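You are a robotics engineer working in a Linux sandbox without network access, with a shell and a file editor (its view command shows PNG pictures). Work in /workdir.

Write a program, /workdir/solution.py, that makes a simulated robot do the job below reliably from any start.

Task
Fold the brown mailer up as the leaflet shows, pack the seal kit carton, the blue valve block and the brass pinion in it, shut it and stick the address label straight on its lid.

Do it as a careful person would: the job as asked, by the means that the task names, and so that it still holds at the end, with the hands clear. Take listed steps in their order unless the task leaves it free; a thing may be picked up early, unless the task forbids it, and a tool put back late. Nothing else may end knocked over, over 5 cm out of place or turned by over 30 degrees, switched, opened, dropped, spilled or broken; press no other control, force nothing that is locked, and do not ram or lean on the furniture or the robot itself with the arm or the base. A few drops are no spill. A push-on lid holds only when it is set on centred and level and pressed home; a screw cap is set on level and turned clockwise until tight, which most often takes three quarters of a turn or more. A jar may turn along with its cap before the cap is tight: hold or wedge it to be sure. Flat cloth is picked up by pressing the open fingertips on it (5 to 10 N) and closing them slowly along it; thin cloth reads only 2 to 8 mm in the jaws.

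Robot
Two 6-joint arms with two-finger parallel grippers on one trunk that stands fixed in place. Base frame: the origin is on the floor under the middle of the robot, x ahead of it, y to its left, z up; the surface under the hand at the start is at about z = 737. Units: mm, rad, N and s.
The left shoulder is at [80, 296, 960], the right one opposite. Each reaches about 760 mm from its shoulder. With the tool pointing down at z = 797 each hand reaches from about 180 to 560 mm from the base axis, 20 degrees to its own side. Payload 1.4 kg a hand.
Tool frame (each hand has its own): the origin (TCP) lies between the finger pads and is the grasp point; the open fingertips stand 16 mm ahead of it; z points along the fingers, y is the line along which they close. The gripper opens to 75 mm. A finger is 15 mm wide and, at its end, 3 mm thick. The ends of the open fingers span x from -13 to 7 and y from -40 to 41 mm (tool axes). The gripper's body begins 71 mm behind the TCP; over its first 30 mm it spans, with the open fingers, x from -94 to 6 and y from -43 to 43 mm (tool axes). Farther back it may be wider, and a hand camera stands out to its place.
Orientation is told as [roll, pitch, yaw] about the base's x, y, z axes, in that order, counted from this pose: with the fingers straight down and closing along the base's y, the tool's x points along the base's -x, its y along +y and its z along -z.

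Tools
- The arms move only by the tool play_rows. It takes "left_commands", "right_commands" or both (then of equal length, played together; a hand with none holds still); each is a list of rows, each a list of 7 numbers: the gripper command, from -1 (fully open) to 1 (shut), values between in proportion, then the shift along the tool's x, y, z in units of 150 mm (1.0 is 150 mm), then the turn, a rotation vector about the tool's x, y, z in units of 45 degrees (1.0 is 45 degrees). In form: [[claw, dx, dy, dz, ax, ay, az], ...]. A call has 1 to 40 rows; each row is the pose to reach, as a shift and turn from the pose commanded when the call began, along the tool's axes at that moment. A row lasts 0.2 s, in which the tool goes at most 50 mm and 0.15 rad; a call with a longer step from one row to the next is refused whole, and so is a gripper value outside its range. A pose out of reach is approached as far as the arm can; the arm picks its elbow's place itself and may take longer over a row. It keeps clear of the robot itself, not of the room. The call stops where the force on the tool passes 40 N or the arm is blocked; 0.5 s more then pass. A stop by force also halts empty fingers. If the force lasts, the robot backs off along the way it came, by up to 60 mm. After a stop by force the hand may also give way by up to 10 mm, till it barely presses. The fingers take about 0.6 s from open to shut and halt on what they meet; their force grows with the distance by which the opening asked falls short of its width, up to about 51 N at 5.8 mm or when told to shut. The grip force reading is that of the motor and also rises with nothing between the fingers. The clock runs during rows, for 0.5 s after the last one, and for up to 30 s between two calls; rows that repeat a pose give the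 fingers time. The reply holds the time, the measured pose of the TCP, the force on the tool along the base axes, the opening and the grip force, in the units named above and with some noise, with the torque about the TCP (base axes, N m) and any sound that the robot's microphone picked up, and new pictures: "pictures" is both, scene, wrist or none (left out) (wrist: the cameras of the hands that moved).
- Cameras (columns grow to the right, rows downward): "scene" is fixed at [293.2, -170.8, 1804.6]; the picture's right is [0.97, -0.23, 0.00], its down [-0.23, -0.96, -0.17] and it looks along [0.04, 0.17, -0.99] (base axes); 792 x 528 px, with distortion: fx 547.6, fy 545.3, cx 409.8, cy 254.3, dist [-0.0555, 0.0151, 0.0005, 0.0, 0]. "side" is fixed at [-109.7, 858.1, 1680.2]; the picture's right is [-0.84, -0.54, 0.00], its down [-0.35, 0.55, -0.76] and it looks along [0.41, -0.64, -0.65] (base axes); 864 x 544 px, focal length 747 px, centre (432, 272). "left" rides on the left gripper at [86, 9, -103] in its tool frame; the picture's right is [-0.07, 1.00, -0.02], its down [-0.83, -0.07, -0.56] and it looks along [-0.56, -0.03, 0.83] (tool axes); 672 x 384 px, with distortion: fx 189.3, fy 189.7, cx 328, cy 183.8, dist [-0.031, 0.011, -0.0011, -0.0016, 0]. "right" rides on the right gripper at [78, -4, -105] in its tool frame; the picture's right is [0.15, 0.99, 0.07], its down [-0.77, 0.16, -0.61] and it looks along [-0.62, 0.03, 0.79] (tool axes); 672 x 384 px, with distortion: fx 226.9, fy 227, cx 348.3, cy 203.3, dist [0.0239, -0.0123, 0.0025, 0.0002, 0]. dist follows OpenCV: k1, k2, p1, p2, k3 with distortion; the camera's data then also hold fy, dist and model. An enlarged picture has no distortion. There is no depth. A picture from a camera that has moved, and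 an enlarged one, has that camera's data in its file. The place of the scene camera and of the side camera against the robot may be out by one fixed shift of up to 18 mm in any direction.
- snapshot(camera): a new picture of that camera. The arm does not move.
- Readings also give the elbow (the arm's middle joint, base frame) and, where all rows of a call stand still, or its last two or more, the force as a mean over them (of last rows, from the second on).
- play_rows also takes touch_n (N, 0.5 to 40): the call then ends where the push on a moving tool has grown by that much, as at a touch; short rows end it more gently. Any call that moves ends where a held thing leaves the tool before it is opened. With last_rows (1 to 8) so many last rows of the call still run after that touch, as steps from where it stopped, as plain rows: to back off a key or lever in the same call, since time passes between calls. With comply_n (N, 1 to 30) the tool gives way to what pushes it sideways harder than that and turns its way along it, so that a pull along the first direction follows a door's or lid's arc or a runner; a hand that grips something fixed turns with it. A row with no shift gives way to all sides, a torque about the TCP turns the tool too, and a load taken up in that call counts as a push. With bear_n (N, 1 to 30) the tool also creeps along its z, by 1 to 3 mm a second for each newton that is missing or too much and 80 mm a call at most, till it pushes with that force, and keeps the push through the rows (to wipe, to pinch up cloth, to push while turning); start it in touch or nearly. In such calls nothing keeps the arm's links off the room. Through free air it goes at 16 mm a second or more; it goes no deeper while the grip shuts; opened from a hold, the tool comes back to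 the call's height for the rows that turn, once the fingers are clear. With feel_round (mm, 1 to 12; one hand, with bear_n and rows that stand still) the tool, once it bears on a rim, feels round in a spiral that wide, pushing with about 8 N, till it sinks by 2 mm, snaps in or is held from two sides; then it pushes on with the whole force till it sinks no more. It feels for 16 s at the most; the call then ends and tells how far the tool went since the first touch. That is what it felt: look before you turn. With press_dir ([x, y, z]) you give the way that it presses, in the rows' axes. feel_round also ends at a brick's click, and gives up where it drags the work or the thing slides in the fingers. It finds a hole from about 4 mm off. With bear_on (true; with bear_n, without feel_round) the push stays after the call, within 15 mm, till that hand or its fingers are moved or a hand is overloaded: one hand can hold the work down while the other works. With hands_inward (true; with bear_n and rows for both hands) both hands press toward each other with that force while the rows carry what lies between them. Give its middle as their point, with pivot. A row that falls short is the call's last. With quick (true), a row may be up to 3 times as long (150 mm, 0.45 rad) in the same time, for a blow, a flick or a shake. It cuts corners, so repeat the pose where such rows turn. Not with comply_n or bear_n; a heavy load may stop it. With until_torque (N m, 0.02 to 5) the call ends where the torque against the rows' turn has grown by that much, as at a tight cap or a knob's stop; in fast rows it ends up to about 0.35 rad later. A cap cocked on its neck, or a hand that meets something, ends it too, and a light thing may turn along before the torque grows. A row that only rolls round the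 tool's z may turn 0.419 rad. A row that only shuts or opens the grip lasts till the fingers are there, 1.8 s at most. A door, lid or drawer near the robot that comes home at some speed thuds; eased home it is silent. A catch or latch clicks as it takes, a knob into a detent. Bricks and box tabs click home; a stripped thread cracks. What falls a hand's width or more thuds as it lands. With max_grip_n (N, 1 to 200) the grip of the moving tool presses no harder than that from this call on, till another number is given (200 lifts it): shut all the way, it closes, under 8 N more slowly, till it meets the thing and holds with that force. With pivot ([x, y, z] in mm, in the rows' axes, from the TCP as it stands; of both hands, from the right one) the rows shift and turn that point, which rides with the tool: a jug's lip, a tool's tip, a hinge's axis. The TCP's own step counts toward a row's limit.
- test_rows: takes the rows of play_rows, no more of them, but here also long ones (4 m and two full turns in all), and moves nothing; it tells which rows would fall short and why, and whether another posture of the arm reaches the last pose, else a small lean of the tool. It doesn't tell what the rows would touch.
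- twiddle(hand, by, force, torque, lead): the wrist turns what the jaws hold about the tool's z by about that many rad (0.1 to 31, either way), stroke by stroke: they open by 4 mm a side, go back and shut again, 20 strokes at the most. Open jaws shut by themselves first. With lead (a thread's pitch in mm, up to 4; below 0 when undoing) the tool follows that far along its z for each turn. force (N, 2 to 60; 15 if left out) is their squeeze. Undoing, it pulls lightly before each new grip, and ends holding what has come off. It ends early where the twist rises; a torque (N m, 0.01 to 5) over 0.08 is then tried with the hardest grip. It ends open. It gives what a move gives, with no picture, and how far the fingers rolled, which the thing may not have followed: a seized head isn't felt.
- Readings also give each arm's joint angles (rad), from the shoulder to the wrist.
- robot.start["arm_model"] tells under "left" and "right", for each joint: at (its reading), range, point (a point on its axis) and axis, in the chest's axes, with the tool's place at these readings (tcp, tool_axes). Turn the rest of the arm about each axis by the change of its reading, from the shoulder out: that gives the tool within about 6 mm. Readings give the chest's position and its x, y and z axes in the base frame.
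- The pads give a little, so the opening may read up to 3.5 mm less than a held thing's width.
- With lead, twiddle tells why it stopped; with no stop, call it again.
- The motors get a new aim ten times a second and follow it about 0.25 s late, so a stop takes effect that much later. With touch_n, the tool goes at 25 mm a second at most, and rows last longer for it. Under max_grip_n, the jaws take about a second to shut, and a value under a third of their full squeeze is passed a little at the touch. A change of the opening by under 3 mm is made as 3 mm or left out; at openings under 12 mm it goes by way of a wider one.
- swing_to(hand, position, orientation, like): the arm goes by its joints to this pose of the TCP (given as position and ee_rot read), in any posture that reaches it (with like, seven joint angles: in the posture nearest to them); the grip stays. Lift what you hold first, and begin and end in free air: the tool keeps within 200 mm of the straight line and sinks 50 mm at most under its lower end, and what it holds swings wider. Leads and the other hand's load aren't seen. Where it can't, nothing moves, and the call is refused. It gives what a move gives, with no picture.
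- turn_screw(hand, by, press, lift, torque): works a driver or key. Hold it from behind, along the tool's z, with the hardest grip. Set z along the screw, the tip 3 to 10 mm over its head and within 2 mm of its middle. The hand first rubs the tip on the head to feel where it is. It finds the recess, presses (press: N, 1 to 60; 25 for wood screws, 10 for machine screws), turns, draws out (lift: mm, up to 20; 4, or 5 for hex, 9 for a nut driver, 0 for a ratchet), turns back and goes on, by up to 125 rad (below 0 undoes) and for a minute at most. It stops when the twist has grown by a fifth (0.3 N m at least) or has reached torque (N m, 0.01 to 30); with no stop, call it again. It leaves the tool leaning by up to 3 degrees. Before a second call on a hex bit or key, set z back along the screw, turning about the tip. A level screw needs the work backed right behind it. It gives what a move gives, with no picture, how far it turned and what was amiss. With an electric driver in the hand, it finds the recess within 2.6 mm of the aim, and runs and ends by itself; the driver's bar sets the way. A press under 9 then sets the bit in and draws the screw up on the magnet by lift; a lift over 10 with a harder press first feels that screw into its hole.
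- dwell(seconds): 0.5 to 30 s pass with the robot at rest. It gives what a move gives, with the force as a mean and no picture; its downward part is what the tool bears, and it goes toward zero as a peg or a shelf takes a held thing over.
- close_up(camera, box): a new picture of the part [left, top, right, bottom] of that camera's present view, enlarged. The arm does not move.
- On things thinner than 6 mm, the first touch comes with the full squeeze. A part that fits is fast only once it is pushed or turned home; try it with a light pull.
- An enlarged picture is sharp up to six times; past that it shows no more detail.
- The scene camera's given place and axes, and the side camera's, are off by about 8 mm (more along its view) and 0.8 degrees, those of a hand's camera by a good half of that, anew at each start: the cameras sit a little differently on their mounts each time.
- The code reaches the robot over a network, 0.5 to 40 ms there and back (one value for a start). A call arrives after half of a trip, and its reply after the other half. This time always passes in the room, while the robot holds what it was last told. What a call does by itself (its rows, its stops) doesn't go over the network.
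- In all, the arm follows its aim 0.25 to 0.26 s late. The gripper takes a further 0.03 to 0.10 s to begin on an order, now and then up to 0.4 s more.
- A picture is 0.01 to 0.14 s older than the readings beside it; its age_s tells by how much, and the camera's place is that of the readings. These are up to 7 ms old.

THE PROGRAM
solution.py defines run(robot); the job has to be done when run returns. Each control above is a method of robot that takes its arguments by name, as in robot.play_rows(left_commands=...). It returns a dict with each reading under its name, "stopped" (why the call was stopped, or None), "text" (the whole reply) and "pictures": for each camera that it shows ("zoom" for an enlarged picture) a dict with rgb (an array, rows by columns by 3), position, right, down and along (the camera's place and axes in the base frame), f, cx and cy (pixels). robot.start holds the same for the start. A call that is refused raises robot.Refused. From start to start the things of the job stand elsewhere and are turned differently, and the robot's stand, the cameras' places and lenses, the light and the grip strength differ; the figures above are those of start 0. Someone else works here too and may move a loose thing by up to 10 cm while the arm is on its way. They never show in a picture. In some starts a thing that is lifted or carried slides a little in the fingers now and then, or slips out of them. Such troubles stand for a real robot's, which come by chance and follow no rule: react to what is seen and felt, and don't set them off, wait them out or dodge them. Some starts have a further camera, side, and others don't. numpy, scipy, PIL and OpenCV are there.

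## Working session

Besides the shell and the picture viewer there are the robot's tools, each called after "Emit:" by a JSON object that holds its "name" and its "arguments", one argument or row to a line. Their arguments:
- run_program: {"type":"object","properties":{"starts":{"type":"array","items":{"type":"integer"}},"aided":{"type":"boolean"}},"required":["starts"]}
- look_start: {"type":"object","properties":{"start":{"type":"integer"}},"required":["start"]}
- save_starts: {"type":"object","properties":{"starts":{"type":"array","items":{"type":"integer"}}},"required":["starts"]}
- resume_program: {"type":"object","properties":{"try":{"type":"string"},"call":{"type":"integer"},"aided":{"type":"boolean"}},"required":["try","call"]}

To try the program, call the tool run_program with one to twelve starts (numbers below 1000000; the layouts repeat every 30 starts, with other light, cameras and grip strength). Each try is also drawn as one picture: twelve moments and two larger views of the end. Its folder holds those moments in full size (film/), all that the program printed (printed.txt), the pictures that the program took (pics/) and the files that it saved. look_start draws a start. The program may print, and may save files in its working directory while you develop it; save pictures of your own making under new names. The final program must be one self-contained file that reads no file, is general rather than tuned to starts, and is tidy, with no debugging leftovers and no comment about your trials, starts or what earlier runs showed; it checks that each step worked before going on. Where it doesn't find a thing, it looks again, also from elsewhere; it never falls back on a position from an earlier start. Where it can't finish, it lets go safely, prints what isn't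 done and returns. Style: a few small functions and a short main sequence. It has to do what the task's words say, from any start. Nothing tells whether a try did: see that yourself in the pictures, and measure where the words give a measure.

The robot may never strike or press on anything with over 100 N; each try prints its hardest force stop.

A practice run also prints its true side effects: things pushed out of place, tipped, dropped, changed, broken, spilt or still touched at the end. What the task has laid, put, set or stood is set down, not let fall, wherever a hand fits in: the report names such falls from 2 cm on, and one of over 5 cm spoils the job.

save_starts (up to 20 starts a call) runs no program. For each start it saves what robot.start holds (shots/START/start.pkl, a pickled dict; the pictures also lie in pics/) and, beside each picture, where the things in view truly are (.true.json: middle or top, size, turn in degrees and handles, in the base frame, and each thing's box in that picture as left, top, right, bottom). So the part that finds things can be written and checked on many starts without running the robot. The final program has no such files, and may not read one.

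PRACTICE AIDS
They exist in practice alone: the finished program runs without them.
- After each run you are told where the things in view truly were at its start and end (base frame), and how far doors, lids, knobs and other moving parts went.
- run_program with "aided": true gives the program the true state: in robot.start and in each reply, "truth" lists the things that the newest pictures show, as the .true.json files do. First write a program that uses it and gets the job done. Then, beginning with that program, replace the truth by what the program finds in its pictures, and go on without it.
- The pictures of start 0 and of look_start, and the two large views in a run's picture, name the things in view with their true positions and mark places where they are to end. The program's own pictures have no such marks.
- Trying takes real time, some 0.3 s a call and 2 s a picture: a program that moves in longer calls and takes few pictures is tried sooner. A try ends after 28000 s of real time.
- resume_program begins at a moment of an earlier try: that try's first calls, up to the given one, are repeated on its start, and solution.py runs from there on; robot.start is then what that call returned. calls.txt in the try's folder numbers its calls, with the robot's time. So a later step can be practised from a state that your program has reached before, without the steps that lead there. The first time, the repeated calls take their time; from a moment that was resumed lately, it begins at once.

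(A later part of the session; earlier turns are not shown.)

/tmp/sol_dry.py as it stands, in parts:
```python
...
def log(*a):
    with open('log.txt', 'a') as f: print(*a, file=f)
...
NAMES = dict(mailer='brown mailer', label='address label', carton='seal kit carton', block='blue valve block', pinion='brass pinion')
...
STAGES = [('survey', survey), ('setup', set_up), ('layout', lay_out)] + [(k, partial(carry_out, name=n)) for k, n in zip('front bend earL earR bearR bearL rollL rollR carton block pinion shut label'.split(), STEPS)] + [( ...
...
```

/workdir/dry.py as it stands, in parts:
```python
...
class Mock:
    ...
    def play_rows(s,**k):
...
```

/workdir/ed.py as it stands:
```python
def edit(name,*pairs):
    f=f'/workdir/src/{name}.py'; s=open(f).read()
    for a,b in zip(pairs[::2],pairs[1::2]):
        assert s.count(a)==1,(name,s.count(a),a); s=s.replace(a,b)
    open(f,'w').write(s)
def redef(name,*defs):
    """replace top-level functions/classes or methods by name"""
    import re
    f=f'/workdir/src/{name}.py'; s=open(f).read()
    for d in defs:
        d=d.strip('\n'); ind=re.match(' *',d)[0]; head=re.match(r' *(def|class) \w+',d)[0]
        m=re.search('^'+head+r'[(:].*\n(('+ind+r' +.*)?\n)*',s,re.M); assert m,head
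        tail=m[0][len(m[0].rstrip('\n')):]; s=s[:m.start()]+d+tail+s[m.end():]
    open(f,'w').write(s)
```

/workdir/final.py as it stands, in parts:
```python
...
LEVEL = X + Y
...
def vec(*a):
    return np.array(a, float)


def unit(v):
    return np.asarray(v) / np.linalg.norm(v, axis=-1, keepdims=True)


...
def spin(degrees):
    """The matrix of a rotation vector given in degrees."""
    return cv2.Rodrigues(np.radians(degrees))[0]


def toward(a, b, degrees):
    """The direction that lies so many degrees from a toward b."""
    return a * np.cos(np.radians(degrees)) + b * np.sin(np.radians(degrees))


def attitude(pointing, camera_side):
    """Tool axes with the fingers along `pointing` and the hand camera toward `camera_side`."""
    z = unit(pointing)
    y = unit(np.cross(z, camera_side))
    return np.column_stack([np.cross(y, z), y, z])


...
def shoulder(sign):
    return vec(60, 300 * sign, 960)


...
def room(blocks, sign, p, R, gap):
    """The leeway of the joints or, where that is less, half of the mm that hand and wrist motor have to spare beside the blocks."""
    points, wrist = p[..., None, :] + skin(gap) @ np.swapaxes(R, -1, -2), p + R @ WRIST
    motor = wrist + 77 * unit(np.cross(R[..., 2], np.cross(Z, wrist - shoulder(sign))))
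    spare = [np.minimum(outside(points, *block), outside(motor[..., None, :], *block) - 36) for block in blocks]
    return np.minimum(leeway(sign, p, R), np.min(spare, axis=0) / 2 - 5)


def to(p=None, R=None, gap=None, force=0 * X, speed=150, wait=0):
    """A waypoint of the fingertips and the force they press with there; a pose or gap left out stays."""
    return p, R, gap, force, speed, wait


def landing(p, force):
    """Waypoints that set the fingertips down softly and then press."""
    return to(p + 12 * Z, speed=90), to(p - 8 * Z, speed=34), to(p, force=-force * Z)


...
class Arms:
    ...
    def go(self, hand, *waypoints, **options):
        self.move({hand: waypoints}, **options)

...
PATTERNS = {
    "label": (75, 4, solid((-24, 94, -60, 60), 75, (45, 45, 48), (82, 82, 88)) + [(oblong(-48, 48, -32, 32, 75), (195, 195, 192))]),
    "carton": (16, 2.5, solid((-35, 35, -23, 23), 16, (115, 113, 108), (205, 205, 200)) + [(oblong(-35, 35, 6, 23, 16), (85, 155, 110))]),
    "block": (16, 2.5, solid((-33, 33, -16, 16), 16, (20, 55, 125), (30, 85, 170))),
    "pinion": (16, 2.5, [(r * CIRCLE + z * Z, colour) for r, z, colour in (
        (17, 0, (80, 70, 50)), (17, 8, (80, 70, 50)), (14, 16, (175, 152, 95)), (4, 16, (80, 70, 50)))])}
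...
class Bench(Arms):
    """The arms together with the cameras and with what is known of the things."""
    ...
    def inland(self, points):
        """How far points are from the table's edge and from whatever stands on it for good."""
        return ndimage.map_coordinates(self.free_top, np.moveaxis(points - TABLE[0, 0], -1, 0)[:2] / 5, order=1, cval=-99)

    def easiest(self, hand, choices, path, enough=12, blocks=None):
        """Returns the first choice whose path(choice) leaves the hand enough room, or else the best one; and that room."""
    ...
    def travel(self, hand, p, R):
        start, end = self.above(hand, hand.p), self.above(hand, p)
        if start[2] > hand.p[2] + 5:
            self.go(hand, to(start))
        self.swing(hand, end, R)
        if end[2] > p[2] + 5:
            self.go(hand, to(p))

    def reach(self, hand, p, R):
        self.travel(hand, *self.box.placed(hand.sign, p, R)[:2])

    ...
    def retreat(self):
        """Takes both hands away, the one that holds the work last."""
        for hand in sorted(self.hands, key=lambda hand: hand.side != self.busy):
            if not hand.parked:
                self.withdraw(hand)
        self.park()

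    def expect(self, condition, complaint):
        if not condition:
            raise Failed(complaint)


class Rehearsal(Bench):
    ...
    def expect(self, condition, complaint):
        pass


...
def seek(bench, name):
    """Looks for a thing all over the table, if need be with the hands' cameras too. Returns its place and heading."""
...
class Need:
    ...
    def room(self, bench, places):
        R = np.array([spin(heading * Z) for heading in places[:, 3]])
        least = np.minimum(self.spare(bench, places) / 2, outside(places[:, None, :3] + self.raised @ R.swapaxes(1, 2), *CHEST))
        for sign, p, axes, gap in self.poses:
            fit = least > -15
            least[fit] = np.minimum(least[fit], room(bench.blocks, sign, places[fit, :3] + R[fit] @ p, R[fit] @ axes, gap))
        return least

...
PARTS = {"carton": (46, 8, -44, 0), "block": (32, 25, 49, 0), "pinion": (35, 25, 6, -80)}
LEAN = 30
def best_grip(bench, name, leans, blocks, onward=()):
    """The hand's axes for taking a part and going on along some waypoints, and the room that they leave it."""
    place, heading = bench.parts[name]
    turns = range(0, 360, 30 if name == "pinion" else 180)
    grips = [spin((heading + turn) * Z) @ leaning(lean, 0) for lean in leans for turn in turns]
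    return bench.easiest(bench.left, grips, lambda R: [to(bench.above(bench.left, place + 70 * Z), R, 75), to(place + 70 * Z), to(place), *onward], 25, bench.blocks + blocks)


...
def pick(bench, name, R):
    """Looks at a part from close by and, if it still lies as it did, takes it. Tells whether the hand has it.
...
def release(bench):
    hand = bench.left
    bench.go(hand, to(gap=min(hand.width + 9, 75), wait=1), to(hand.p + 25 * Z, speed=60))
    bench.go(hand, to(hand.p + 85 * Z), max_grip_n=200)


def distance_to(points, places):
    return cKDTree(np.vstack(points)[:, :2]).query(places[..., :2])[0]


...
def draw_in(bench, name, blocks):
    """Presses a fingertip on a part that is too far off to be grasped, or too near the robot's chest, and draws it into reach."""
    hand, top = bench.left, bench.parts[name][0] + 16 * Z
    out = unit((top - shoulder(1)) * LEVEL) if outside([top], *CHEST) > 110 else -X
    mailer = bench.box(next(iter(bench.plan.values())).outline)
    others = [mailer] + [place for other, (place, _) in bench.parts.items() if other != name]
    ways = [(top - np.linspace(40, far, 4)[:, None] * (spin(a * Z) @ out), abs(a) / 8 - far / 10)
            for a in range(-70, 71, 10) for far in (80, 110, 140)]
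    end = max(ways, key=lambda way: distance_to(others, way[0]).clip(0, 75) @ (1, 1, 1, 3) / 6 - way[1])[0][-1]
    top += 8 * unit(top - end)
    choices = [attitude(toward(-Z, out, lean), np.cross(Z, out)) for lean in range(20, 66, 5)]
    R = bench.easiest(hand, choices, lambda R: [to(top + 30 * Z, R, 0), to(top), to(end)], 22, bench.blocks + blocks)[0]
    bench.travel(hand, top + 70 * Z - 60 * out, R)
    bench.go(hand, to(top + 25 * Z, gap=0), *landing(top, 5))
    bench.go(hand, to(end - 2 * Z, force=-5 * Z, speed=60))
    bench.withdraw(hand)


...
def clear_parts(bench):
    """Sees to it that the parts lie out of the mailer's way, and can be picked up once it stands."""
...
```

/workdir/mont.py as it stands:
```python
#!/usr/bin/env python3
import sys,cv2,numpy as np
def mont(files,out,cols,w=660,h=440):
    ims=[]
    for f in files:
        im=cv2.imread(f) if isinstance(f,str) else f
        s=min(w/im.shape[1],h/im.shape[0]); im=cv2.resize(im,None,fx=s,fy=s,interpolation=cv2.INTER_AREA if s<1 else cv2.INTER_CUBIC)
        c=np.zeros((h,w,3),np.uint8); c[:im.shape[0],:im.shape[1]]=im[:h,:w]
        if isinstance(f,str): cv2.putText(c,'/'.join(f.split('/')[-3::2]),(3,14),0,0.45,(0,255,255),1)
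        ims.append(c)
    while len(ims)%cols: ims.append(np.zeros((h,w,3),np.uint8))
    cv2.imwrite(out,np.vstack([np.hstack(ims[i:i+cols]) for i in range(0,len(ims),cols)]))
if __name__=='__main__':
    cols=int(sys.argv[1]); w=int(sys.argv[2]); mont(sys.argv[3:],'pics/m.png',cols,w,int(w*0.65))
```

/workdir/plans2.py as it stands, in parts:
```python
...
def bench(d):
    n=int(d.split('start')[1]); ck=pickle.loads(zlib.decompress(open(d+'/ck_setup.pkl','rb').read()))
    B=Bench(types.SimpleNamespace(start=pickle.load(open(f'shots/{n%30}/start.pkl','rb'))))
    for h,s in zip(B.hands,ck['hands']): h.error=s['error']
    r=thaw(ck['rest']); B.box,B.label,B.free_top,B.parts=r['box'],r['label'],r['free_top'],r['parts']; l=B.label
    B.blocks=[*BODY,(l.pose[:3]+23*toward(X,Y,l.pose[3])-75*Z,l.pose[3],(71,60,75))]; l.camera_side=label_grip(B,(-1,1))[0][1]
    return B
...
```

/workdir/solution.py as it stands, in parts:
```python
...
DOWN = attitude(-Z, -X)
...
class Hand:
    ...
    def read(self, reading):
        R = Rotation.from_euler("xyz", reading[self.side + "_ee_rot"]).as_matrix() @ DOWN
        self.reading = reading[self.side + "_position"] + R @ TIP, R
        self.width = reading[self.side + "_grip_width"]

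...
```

```bash
cd /workdir && python3 - <<'E'
s=open('old/solution_115_final.py').read()
s+='''

def run(robot):
    np.set_printoptions(precision=1, suppress=True)
    def show(tag, r):
        print(tag, r['t'], r['left_position'], r['left_ft_force'], r['left_joint angles'], [(t['centre'], t['yaw'], t.get('size'), t.get('tilt')) for t in r.get('truth', []) if 'block' in t['name']])
    show('start', robot.start); print(robot.start['text'][:1500])
    R = Rotation.from_euler("xyz", robot.start["left_ee_rot"]).as_matrix() @ DOWN
    for k in range(4):
        r = robot.play_rows(left_commands=[[1, *((-8 * Z) @ R / 150), 0, 0, 0]] * 2, pictures='wrist'); show(f'down {8*k+8}', r)
    for k in range(10):
        r = robot.play_rows(left_commands=[[1, *((8 * Z) @ R / 150), 0, 0, 0]] * 2); show(f'up {8*k+8}', r)
    raise SystemExit
'''
open('solution.py','w').write(s)
E
./mont.py 3 500 runs/116_start320/pics/{058,067,077,087,097,107}_scene.png; python3 - <<'E'
import cv2,numpy as np
ims=[cv2.imread(f'/workdir/runs/116_start320/pics/{n}_scene.png') for n in '058 067 077 087 097 107'.split()]
h,w=ims[0].shape[:2]
t=[cv2.resize(i[int(h*.3):int(h*.7),int(w*.15):int(w*.5)],None,fx=2,fy=2) for i in ims]
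cv2.imwrite('/workdir/pics/m.png',np.vstack([np.hstack(t[:3]),np.hstack(t[3:])]))
E
```

```text
[ WARN:0@0.077] global loadsave.cpp:275 findDecoder imread_('runs/116_start320/pics/107_scene.png'): can't open/read file: check file path/integrity
Traceback (most recent call last):
  File "/workdir/./mont.py", line 14, in <module>
    cols=int(sys.argv[1]); w=int(sys.argv[2]); mont(sys.argv[3:],'pics/m.png',cols,w,int(w*0.65))
                                               ~~~~^^^^^^^^^^^^^^^^^^^^^^^^^^^^^^^^^^^^^^^^^^^^^^
  File "/workdir/./mont.py", line 7, in mont
    s=min(w/im.shape[1],h/im.shape[0]); im=cv2.resize(im,None,fx=s,fy=s,interpolation=cv2.INTER_AREA if s<1 else cv2.INTER_CUBIC)
            ^^^^^^^^
AttributeError: 'NoneType' object has no attribute 'shape'
[ WARN:0@0.066] global loadsave.cpp:275 findDecoder imread_('/workdir/runs/116_start320/pics/107_scene.png'): can't open/read file: check file path/integrity
Traceback (most recent call last):
  File "<stdin>", line 4, in <module>
TypeError: 'NoneType' object is not subscriptable
```

View /workdir/pics/m.png

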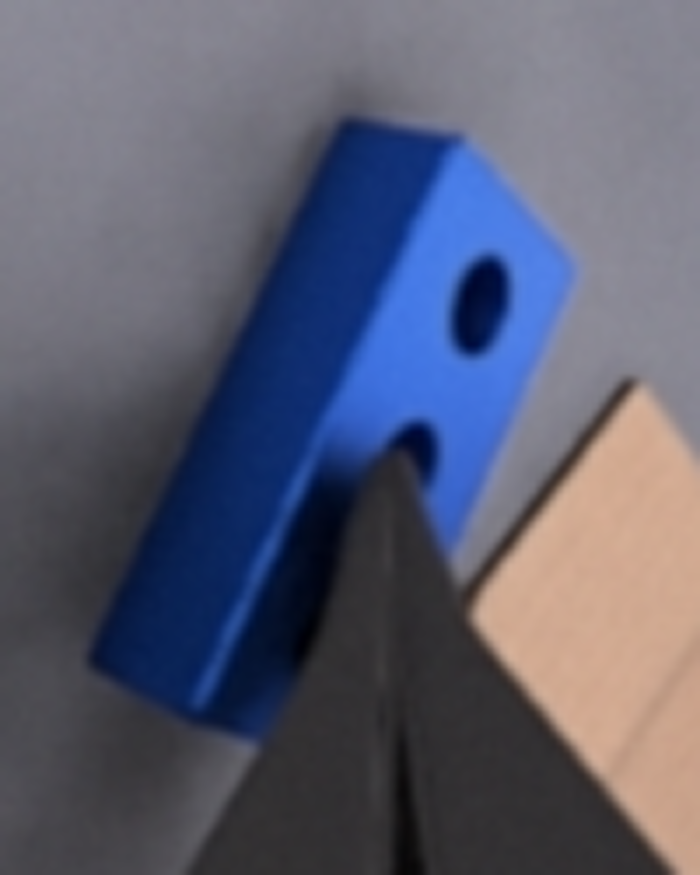

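Emit:
{"name": "resume_program", "arguments": {
  "try": "116_start320",
  "call": 61,
  "aided": true
}}

```text
start 320: the program ran to its end; ended at 136 s after 14 calls; force stops 0; side effects: sp valve is still touched; picture: runs/119_start320/film.png
truly, at the start (base frame, mm): brown mailer middle [414.0, -131.0, 738.0], turned -103.0 degrees; seal kit carton middle [449.0, 311.0, 745.0], turned 6.0 degrees; brown mailer inside top [418.0, -132.0, 740.0], turned -103.0 degrees; blue valve block middle [613.0, 108.0, 745.0], turned 14.0 degrees; brass pinion middle [464.0, 188.0, 745.0], turned -50.0 degrees; address label middle [426.0, -537.0, 812.0], turned -88.0 degrees; brown mailer right front ear middle [286.0, -240.0, 738.0], turned to -0.0 degrees (shut 90.0, open 0.0); brown mailer left front ear middle [345.0, 23.0, 738.0], turned to -0.0 degrees (shut 90.0, open 0.0); brown mailer front wall middle [314.0, -108.0, 738.0], turned to 0.0 degrees (shut 90.0, open 0.0); brown mailer right outer wall middle [383.0, -272.0, 738.0], turned to -0.0 degrees (shut 90.0, open 0.0); brown mailer left inner wall middle [463.0, 88.0, 738.0], turned to 0.0 degrees (shut 90.0, open 0.0); brown mailer left wall top middle [455.0, 50.0, 738.0], turned to 0.0 degrees (shut 90.0, open 0.0); brown mailer left outer wall middle [446.0, 11.0, 738.0], turned to 0.0 degrees (shut 90.0, open 0.0); brown mailer right wall top middle [374.0, -311.0, 738.0], turned to 0.0 degrees (shut 90.0, open 0.0); brown mailer right inner wall middle [365.0, -349.0, 738.0], turned to 0.0 degrees (shut 90.0, open 0.0); brown mailer right back ear middle [484.0, -285.0, 738.0], turned to 0.0 degrees (shut 90.0, open 0.0)
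truly, at the end (base frame, mm): brown mailer middle [414.0, -131.0, 738.0], turned -103.0 degrees; seal kit carton middle [449.0, 311.0, 745.0], turned 6.0 degrees; brown mailer inside top [418.0, -132.0, 740.0], turned -103.0 degrees; blue valve block middle [632.0, 32.0, 745.0], turned 12.0 degrees; brass pinion middle [468.0, 413.0, 745.0], turned -71.0 degrees; address label middle [426.0, -537.0, 812.0], turned -88.0 degrees; brown mailer left back ear middle [543.0, -21.0, 738.0], turned to 0.0 degrees (shut 90.0, open 0.0); brown mailer left lid wing middle [642.0, -54.0, 738.0], turned to 0.0 degrees (shut 90.0, open 0.0); brown mailer left inner wall middle [463.0, 88.0, 738.0], turned to 0.0 degrees (shut 90.0, open 0.0); brown mailer left wall top middle [455.0, 50.0, 738.0], turned to 0.0 degrees (shut 90.0, open 0.0); brown mailer left outer wall middle [446.0, 11.0, 738.0], turned to 0.0 degrees (shut 90.0, open 0.0); brown mailer back wall middle [515.0, -153.0, 738.0], turned to -0.0 degrees (shut 90.0, open 0.0); brown mailer lid middle [614.0, -175.0, 738.0], turned to -0.0 degrees (shut 90.0, open 0.0); brown mailer left front ear middle [345.0, 23.0, 738.0], turned to -0.0 degrees (shut 90.0, open 0.0); brown mailer tuck flap middle [709.0, -197.0, 738.0], turned to -0.0 degrees (shut 90.0, open 0.0); brown mailer front wall middle [314.0, -108.0, 738.0], turned to 0.0 degrees (shut 90.0, open 0.0)
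truly, parts that move: brown mailer right front ear turns from 90 (shut) to 0 (open) degrees: -0 at the start, -0 to -0 on the way, -0 at the end; brown mailer left front ear turns from 90 (shut) to 0 (open) degrees: -0 at the start, -0 to -0 on the way, -0 at the end; brown mailer front wall turns from 90 (shut) to 0 (open) degrees: 0 at the start, 0 to 0 on the way, 0 at the end; brown mailer right outer wall turns from 90 (shut) to 0 (open) degrees: -0 at the start, -0 to -0 on the way, -0 at the end; brown mailer left inner wall turns from 90 (shut) to 0 (open) degrees: 0 at the start, 0 to 0 on the way, 0 at the end; brown mailer left wall top turns from 90 (shut) to 0 (open) degrees: 0 at the start, 0 to 0 on the way, 0 at the end; brown mailer left outer wall turns from 90 (shut) to 0 (open) degrees: 0 at the start, 0 to 0 on the way, 0 at the end; brown mailer right wall top turns from 90 (shut) to 0 (open) degrees: 0 at the start, 0 to 0 on the way, 0 at the end
ce: 0.1
right_joint angles: [-1.805, 0.075, 0.0, 1.766, 1.278, 1.564, -0.234]
right_elbow: [51.1, -339.1, 1222.9]
left joints allow a turn about the tool's z of: [0.524, -3.491]
right joints allow a turn about the tool's z of: [2.443, -1.92]
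chest position: [-0.1, 0.1, 960.0]
chest axes: [[1.0, 0.0, 0.0001], [0.0, 1.0, 0.0], [-0.0001, 0.0, 1.0]]
down 8 123.6 [625.1, 40.5, 756.0] [-1.3, 0.1, 6.4] [0.513, 1.089, 0.0, 1.422, -0.201, 1.613, -1.473] [([637.0, 30.0, 745.0], 12.0, [63.0, 31.0, 16.0], 0)]
down 16 124.5 [628.0, 38.6, 755.3] [-1.1, 1.6, 7.0] [0.513, 1.101, 0.0, 1.422, -0.237, 1.616, -1.473] [([637.0, 30.0, 745.0], 12.0, [63.0, 31.0, 16.0], 0)]
down 24 125.4 [630.7, 37.3, 754.4] [-2.6, 0.0, 8.1] [0.513, 1.112, 0.0, 1.422, -0.271, 1.62, -1.473] [([637.0, 30.0, 745.0], 12.0, [63.0, 31.0, 16.0], 0)]
down 32 126.4 [633.9, 36.0, 753.9] [-4.0, 1.1, 9.4] [0.515, 1.126, 0.0, 1.415, -0.3, 1.623, -1.475] [([637.0, 30.0, 745.0], 12.0, [63.0, 31.0, 16.0], 0)]
up 8 127.3 [634.2, 36.5, 754.3] [1.0, -1.4, 6.1] [0.513, 1.124, 0.0, 1.417, -0.298, 1.621, -1.477] [([637.0, 30.0, 745.0], 12.0, [63.0, 31.0, 16.0], 0)]
up 16 128.2 [632.9, 36.9, 755.0] [2.0, -1.7, 3.5] [0.513, 1.117, 0.0, 1.415, -0.276, 1.621, -1.477] [([637.0, 30.0, 745.0], 12.0, [63.0, 31.0, 16.0], 0)]
up 24 129.1 [629.8, 38.8, 755.7] [1.0, -1.9, 3.8] [0.513, 1.103, 0.0, 1.415, -0.236, 1.618, -1.477] [([637.0, 30.0, 745.0], 12.0, [63.0, 31.0, 16.0], 0)]
up 32 130.0 [626.3, 40.6, 756.3] [2.1, -1.6, 2.7] [0.511, 1.091, 0.0, 1.421, -0.206, 1.616, -1.477] [([637.0, 30.0, 745.0], 12.0, [63.0, 31.0, 16.0], 0)]
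up 40 130.9 [622.3, 42.6, 757.0] [2.6, -1.1, 1.7] [0.511, 1.077, 0.0, 1.429, -0.175, 1.614, -1.475] [([637.0, 30.0, 745.0], 12.0, [63.0, 31.0, 16.0], 0)]
up 48 131.9 [619.1, 44.3, 757.5] [0.1, -0.1, 2.1] [0.511, 1.066, 0.0, 1.429, -0.143, 1.613, -1.475] [([637.0, 30.0, 745.0], 12.0, [63.0, 31.0, 16.0], 0)]
up 56 132.8 [615.9, 46.1, 758.5] [1.7, -1.5, 0.7] [0.511, 1.054, 0.0, 1.429, -0.106, 1.611, -1.475] [([637.0, 30.0, 745.0], 12.0, [63.0, 31.0, 16.0], 0)]
up 64 133.7 [612.6, 47.7, 759.1] [0.2, -0.9, 0.2] [0.51, 1.044, 0.0, 1.426, -0.07, 1.606, -1.473] [([634.0, 31.0, 745.0], 12.0, [63.0, 31.0, 16.0], 0)]
up 72 134.6 [609.2, 49.8, 759.9] [1.6, 0.3, -0.4] [0.51, 1.033, 0.0, 1.426, -0.035, 1.602, -1.471] [([633.0, 32.0, 745.0], 12.0, [63.0, 31.0, 16.0], 0)]
up 80 135.5 [605.4, 52.0, 760.7] [0.2, -0.3, -1.1] [0.51, 1.023, 0.0, 1.426, 0.0, 1.602, -1.47] [([632.0, 32.0, 745.0], 12.0, [63.0, 31.0, 16.0], 0)]
```

```bash
cd /workdir && python3 - <<'E'
exec(open('/workdir/ed.py').read())
edit('pack',
'''    """Presses a fingertip on a part that is too far off to be grasped, or too near the robot's chest, and draws it into reach."""
    hand, top = bench.left, bench.parts[name][0] + 16 * Z
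''',
'''    """Hooks a fingertip over a part that is too far off to be grasped, or too near the robot's chest, and draws it into reach."""
    hand, top = bench.left, bench.parts[name][0] + 12 * Z
''',
'''    top += 8 * unit(top - end)
    choices = [attitude(toward(-Z, out, lean), np.cross(Z, out)) for lean in range(20, 66, 5)]
    R = bench.easiest(hand, choices, lambda R: [to(top + 30 * Z, R, 0), to(top), to(end)], 22, bench.blocks + blocks)[0]
    bench.travel(hand, top + 70 * Z - 60 * out, R)
    bench.go(hand, to(top + 25 * Z, gap=0), *landing(top, 5))
''',
'''    back, choices = unit(top - end), [attitude(toward(-Z, out, lean), np.cross(Z, out)) for lean in range(20, 66, 5)]
    edge = (PATTERNS[name][2][0][0] @ spin(bench.parts[name][1] * Z).T @ back).max()
    for hook in edge + 14, edge + 6, edge / 2:
        first, last = top + hook * back, end + hook / 2 * back
        R, spare = bench.easiest(hand, choices, lambda R: [to(first + 30 * Z, R, 0), to(first), to(last)], 15, bench.blocks + blocks)
        if spare > 3:
            break
    log('draw', name, first.round(), last.round(), 'hook', round(hook), round(edge), 'room', round(spare), 'lean', round(np.degrees(np.arccos(-R[2, 2]))))  #DEV
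    bench.expect(spare > -12, f"the {name} lies out of reach")
    bench.travel(hand, first + 70 * Z - 60 * out, R)
    bench.go(hand, to(first + 30 * Z, gap=0), *landing(first, 4))
''',
'''    bench.go(hand, to(end - 2 * Z, force=-5 * Z, speed=60))
''',
'''    bench.go(hand, to(last, force=-4 * Z, speed=60))
''')
E
cat > exp/draw.py <<'E'

def test_draw(A):
    for h in A.hands: h.read(A.robot.start); h.gap = h.width
    A.parts = {name: seek(A, name) for name in PARTS}
    clear_parts(A)
STAGES[2] = ('layout', test_draw)
E
./mk exp/draw.py stop=front from=117_start320:layout
```

```text
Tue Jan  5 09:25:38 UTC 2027
resume 117_start320 call 38
```

Emit:
{"name": "resume_program", "arguments": {
  "try": "116_start320",
  "call": 58,
  "aided": true
}}

```text
start 320: the program ran to its end; ended at 188 s after 38 calls; force stops 0; side effects: none; picture: runs/120_start320/film.png
truly, at the start (base frame, mm): brown mailer middle [414.0, -131.0, 738.0], turned -103.0 degrees; seal kit carton middle [449.0, 311.0, 745.0], turned 6.0 degrees; brown mailer inside top [418.0, -132.0, 740.0], turned -103.0 degrees; blue valve block middle [613.0, 108.0, 745.0], turned 14.0 degrees; brass pinion middle [464.0, 188.0, 745.0], turned -50.0 degrees; address label middle [426.0, -537.0, 812.0], turned -88.0 degrees; brown mailer right front ear middle [286.0, -240.0, 738.0], turned to -0.0 degrees (shut 90.0, open 0.0); brown mailer left front ear middle [345.0, 23.0, 738.0], turned to -0.0 degrees (shut 90.0, open 0.0); brown mailer front wall middle [314.0, -108.0, 738.0], turned to 0.0 degrees (shut 90.0, open 0.0); brown mailer right outer wall middle [383.0, -272.0, 738.0], turned to -0.0 degrees (shut 90.0, open 0.0); brown mailer left inner wall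 middle [463.0, 88.0, 738.0], turned to 0.0 degrees (shut 90.0, open 0.0); brown mailer left wall top middle [455.0, 50.0, 738.0], turned to 0.0 degrees (shut 90.0, open 0.0); brown mailer left outer wall middle [446.0, 11.0, 738.0], turned to 0.0 degrees (shut 90.0, open 0.0); brown mailer right wall top middle [374.0, -311.0, 738.0], turned to 0.0 degrees (shut 90.0, open 0.0); brown mailer right inner wall middle [365.0, -349.0, 738.0], turned to 0.0 degrees (shut 90.0, open 0.0); brown mailer right back ear middle [484.0, -285.0, 738.0], turned to 0.0 degrees (shut 90.0, open 0.0)
truly, at the end (base frame, mm): brown mailer middle [414.0, -131.0, 738.0], turned -103.0 degrees; seal kit carton middle [523.0, 332.0, 745.0], turned 4.0 degrees; brown mailer inside top [418.0, -132.0, 740.0], turned -103.0 degrees; blue valve block middle [561.0, 433.0, 745.0], turned 14.0 degrees; brass pinion middle [468.0, 413.0, 745.0], turned -71.0 degrees; address label middle [426.0, -537.0, 812.0], turned -88.0 degrees
truly, parts that move: brown mailer right front ear turns from 90 (shut) to 0 (open) degrees: -0 at the start, -0 to -0 on the way, -0 at the end; brown mailer left front ear turns from 90 (shut) to 0 (open) degrees: -0 at the start, -0 to -0 on the way, -0 at the end; brown mailer front wall turns from 90 (shut) to 0 (open) degrees: 0 at the start, 0 to 0 on the way, 0 at the end; brown mailer right outer wall turns from 90 (shut) to 0 (open) degrees: -0 at the start, -0 to -0 on the way, -0 at the end; brown mailer left inner wall turns from 90 (shut) to 0 (open) degrees: 0 at the start, 0 to 0 on the way, 0 at the end; brown mailer left wall top turns from 90 (shut) to 0 (open) degrees: 0 at the start, 0 to 0 on the way, 0 at the end; brown mailer left outer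 wall turns from 90 (shut) to 0 (open) degrees: 0 at the start, 0 to 0 on the way, 0 at the end; brown mailer right wall top turns from 90 (shut) to 0 (open) degrees: 0 at the start, 0 to 0 on the way, 0 at the end
```

```bash
cd /workdir && sed 's/  */ /g' runs/120_start320/log.txt | cut -c1-200; cat exp/near.py; grep -l '^\[press\]' runs/*/log.txt | wc -l; for f in $(grep -l '^\[drawn\]' runs/{09,10,11}*/log.txt); do echo $f $(grep -c '^\[drawn\]' $f) $(grep '^\[drawn\]' $f | grep -oE '(block|pinion|carton)=' | tr '\n' ' '); done
```

```text
== layout call 38
 carton 0.60 n1 [450. 312.] 4 err [ 2.4 -2.5] -2
 block 0.78 n1 [634. 30.] 14 err [ 0. -2.6] 2
 pinion 0.77 n1 [472. 414.] 32 err [ 5.2 -2.5] -77
 carton 0.62 n-1 [440. 309.] 4 err [-7.1 -5.5] -2
[grip] 135 l=(-66,434,3 e -1,1,-2 w45 F0.5,0.1,-1.3 N1) r=(-312,-505,216 e 5,10,1 w75 F0.1,0.8,0.6 N2) box=414,-131,738,-13,0
aside carton [520. 330. 742.9] 88.0
[down] 138 l=(3,470,3 e -1,-0,-3 w45 F0.6,-0.1,-1.5 N5) carton=2,476,8,17,0
 carton 0.59 n1 [524. 331.] 4 err [ 2.3 -4.3] 0
draw block [642. 1. 755.] [602. 151. 755.] hook 30 16 room 18 lean 40
[press] 155 l=(195,176,9 e 1,2,3 w0 F-0.4,0.2,-3.4 N4)
[drawn] 158 l=(120,307,6 e 3,8,6 w0 F-1.6,0.5,-2.1 N5) block=106,336,8,23,0
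 block 0.81 n1 [590. 178.] 4 err [ 1.7 -3.2] -2
 block 0.67 n-1 [582. 171.] 6 err [ -5.3 -10.2] 0
[grip] 178 l=(102,334,2 e -0,-1,-1 w30 F0.2,0.0,-0.4 N2) block=101,344,8,18,0
aside block [560. 430. 742.9] 85.0
[down] 182 l=(18,576,2 e 1,1,-2 w30 F0.5,-0.1,-1.0 N1) block=15,582,8,27,0
 block 0.82 n1 [563. 432.] 14 err [ 3.6 -4.3] 0
[layout done] 188 l=(-553,559,216 e 1,-3,1 w39 F0.1,-0.0,0.6 N1)
== front call 76
def put_near(A):
    for name,where,heading in ('pinion',(222,250),0),('block',(232,350),0):
        place,h=A.parts[name]; goal=vec(*where,place[2]); best=None
        for t in range(0,360,30 if name=='pinion' else 180):
            R=spin((h+t)*Z)@leaning(-12 if name=='pinion' else 0,0)
            r=min(room(A.blocks,1,place,R,75),room(A.blocks,1,place+130*Z,R,75))
            if r>8:
                for d in range(-90,91,15):
                    s=min(room(A.blocks,1,goal+u*Z,spin(d*Z)@R,45) for u in (0,50,110))
                    if best is None or s>best[0]: best=s,R,d
        log(name,best[0],best[2])
        if pick(A,name,best[1]):
            A.go(A.left,to(goal+30*Z+30*X,spin(best[2]*Z)@best[1]),to(goal,speed=60)); release(A)
        A.parts[name]=seek(A,name)
    for name in 'pinion','block':
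        log('spare',best_grip(A,name,(LEAN,15,0,40,-12),[])[1]); draw_in(A,name,[]); A.parts[name]=seek(A,name)
    clear_parts(A)
STAGES[2:]=[('layout',put_near)]
113
runs/090_start101/log.txt 2 carton= carton=
runs/090_start86/log.txt 3 block= block= block=
runs/090_start98/log.txt 1 carton=
runs/094_start113/log.txt 8 block= block= block= block= block= block=
runs/094_start98/log.txt 1 carton=
runs/098_start217/log.txt 1 carton=
runs/098_start218/log.txt 1 carton=
runs/098_start780007/log.txt 1 carton=
runs/099_start217/log.txt 3 pinion= block= carton=
runs/102_start245/log.txt 1 carton=
runs/102_start251/log.txt 3 carton= carton= carton=
runs/107_start218/log.txt 1 carton=
runs/117_start320/log.txt 1 block=
```

```bash
cd /workdir && cat > exp/far.py <<'E'

def drawn(A, name, tag):
    A.parts[name] = seek(A, name); a = np.array(TRUTH[NAMES[name]]['centre'])
    try: draw_in(A, name, [])
    except Failed as e: log('RETRY', e); A.retreat()
    A.parts[name] = seek(A, name); t = TRUTH[NAMES[name]]
    log('VERDICT', tag, name, a[:2], 'moved', (np.array(t['centre']) - a)[:2], 'tilt', t['tilt'])
def put(A, name, goal, want, lean):
    for _ in range(4):
        R, spare = best_grip(A, name, (lean,), [])
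        if spare < 4: R, spare = best_grip(A, name, (LEAN, 15, 0, 40, -12), [])
        if spare < 4: drawn(A, name, 'needed'); continue
        if pick(A, name, R):
            R = A.left.R
            s, d = max((min(5, min(room(A.blocks, 1, goal + u * Z, spin(d * Z) @ R, 55) for u in (0, 50, 110))) - abs(d - want) / 100, d) for d in range(-120, 121, 10))
            while min(room(A.blocks, 1, goal + u * Z, spin(d * Z) @ R, 55) for u in (0, 50, 110)) < 2: goal = goal + 6 * unit(vec(400, 350, goal[2]) - goal)
            A.go(A.left, to(goal + 30 * Z, spin(d * Z) @ R), to(goal, speed=60)); release(A); return
        A.parts[name] = seek(A, name)
def test_far(A):
    rng = np.random.default_rng(int(A.box.pose[0] * 100)); z = A.box.pose[2]; easiest = Bench.easiest
    clear_parts(A)
    for name in 2 * list(PARTS):
        for _ in range(200):
            goal = shoulder(1) * LEVEL + z * Z + 590 * toward(X, Y, rng.uniform(-15, 35))
            if A.inland(goal[None])[0] > 75 and distance_to([A.box(next(iter(A.plan.values())).outline)] + [p for n, (p, _) in A.parts.items() if n != name], goal) > 75: break
        else: continue
        put(A, name, goal, rng.uniform(-80, 80), 30)
        k = rng.integers(2, 9)
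        A.easiest = lambda hand, choices, *a: easiest(A, hand, choices[k:], *a)
        drawn(A, name, f'far{20 + 5 * k}'); del A.easiest
    for name, where in ('pinion', (222, 250)), ('block', (232, 350)), ('carton', (240, 430)):
        goal = vec(*where, z)
        if A.inland(goal[None])[0] > 25 and distance_to([A.box(next(iter(A.plan.values())).outline)], goal) > 40:
            put(A, name, goal, 0, -12 if name == 'pinion' else 0); drawn(A, name, 'near')
STAGES[2:] = [('layout', test_far)]
E
./mk exp/far.py
```

```text
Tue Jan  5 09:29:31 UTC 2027
```

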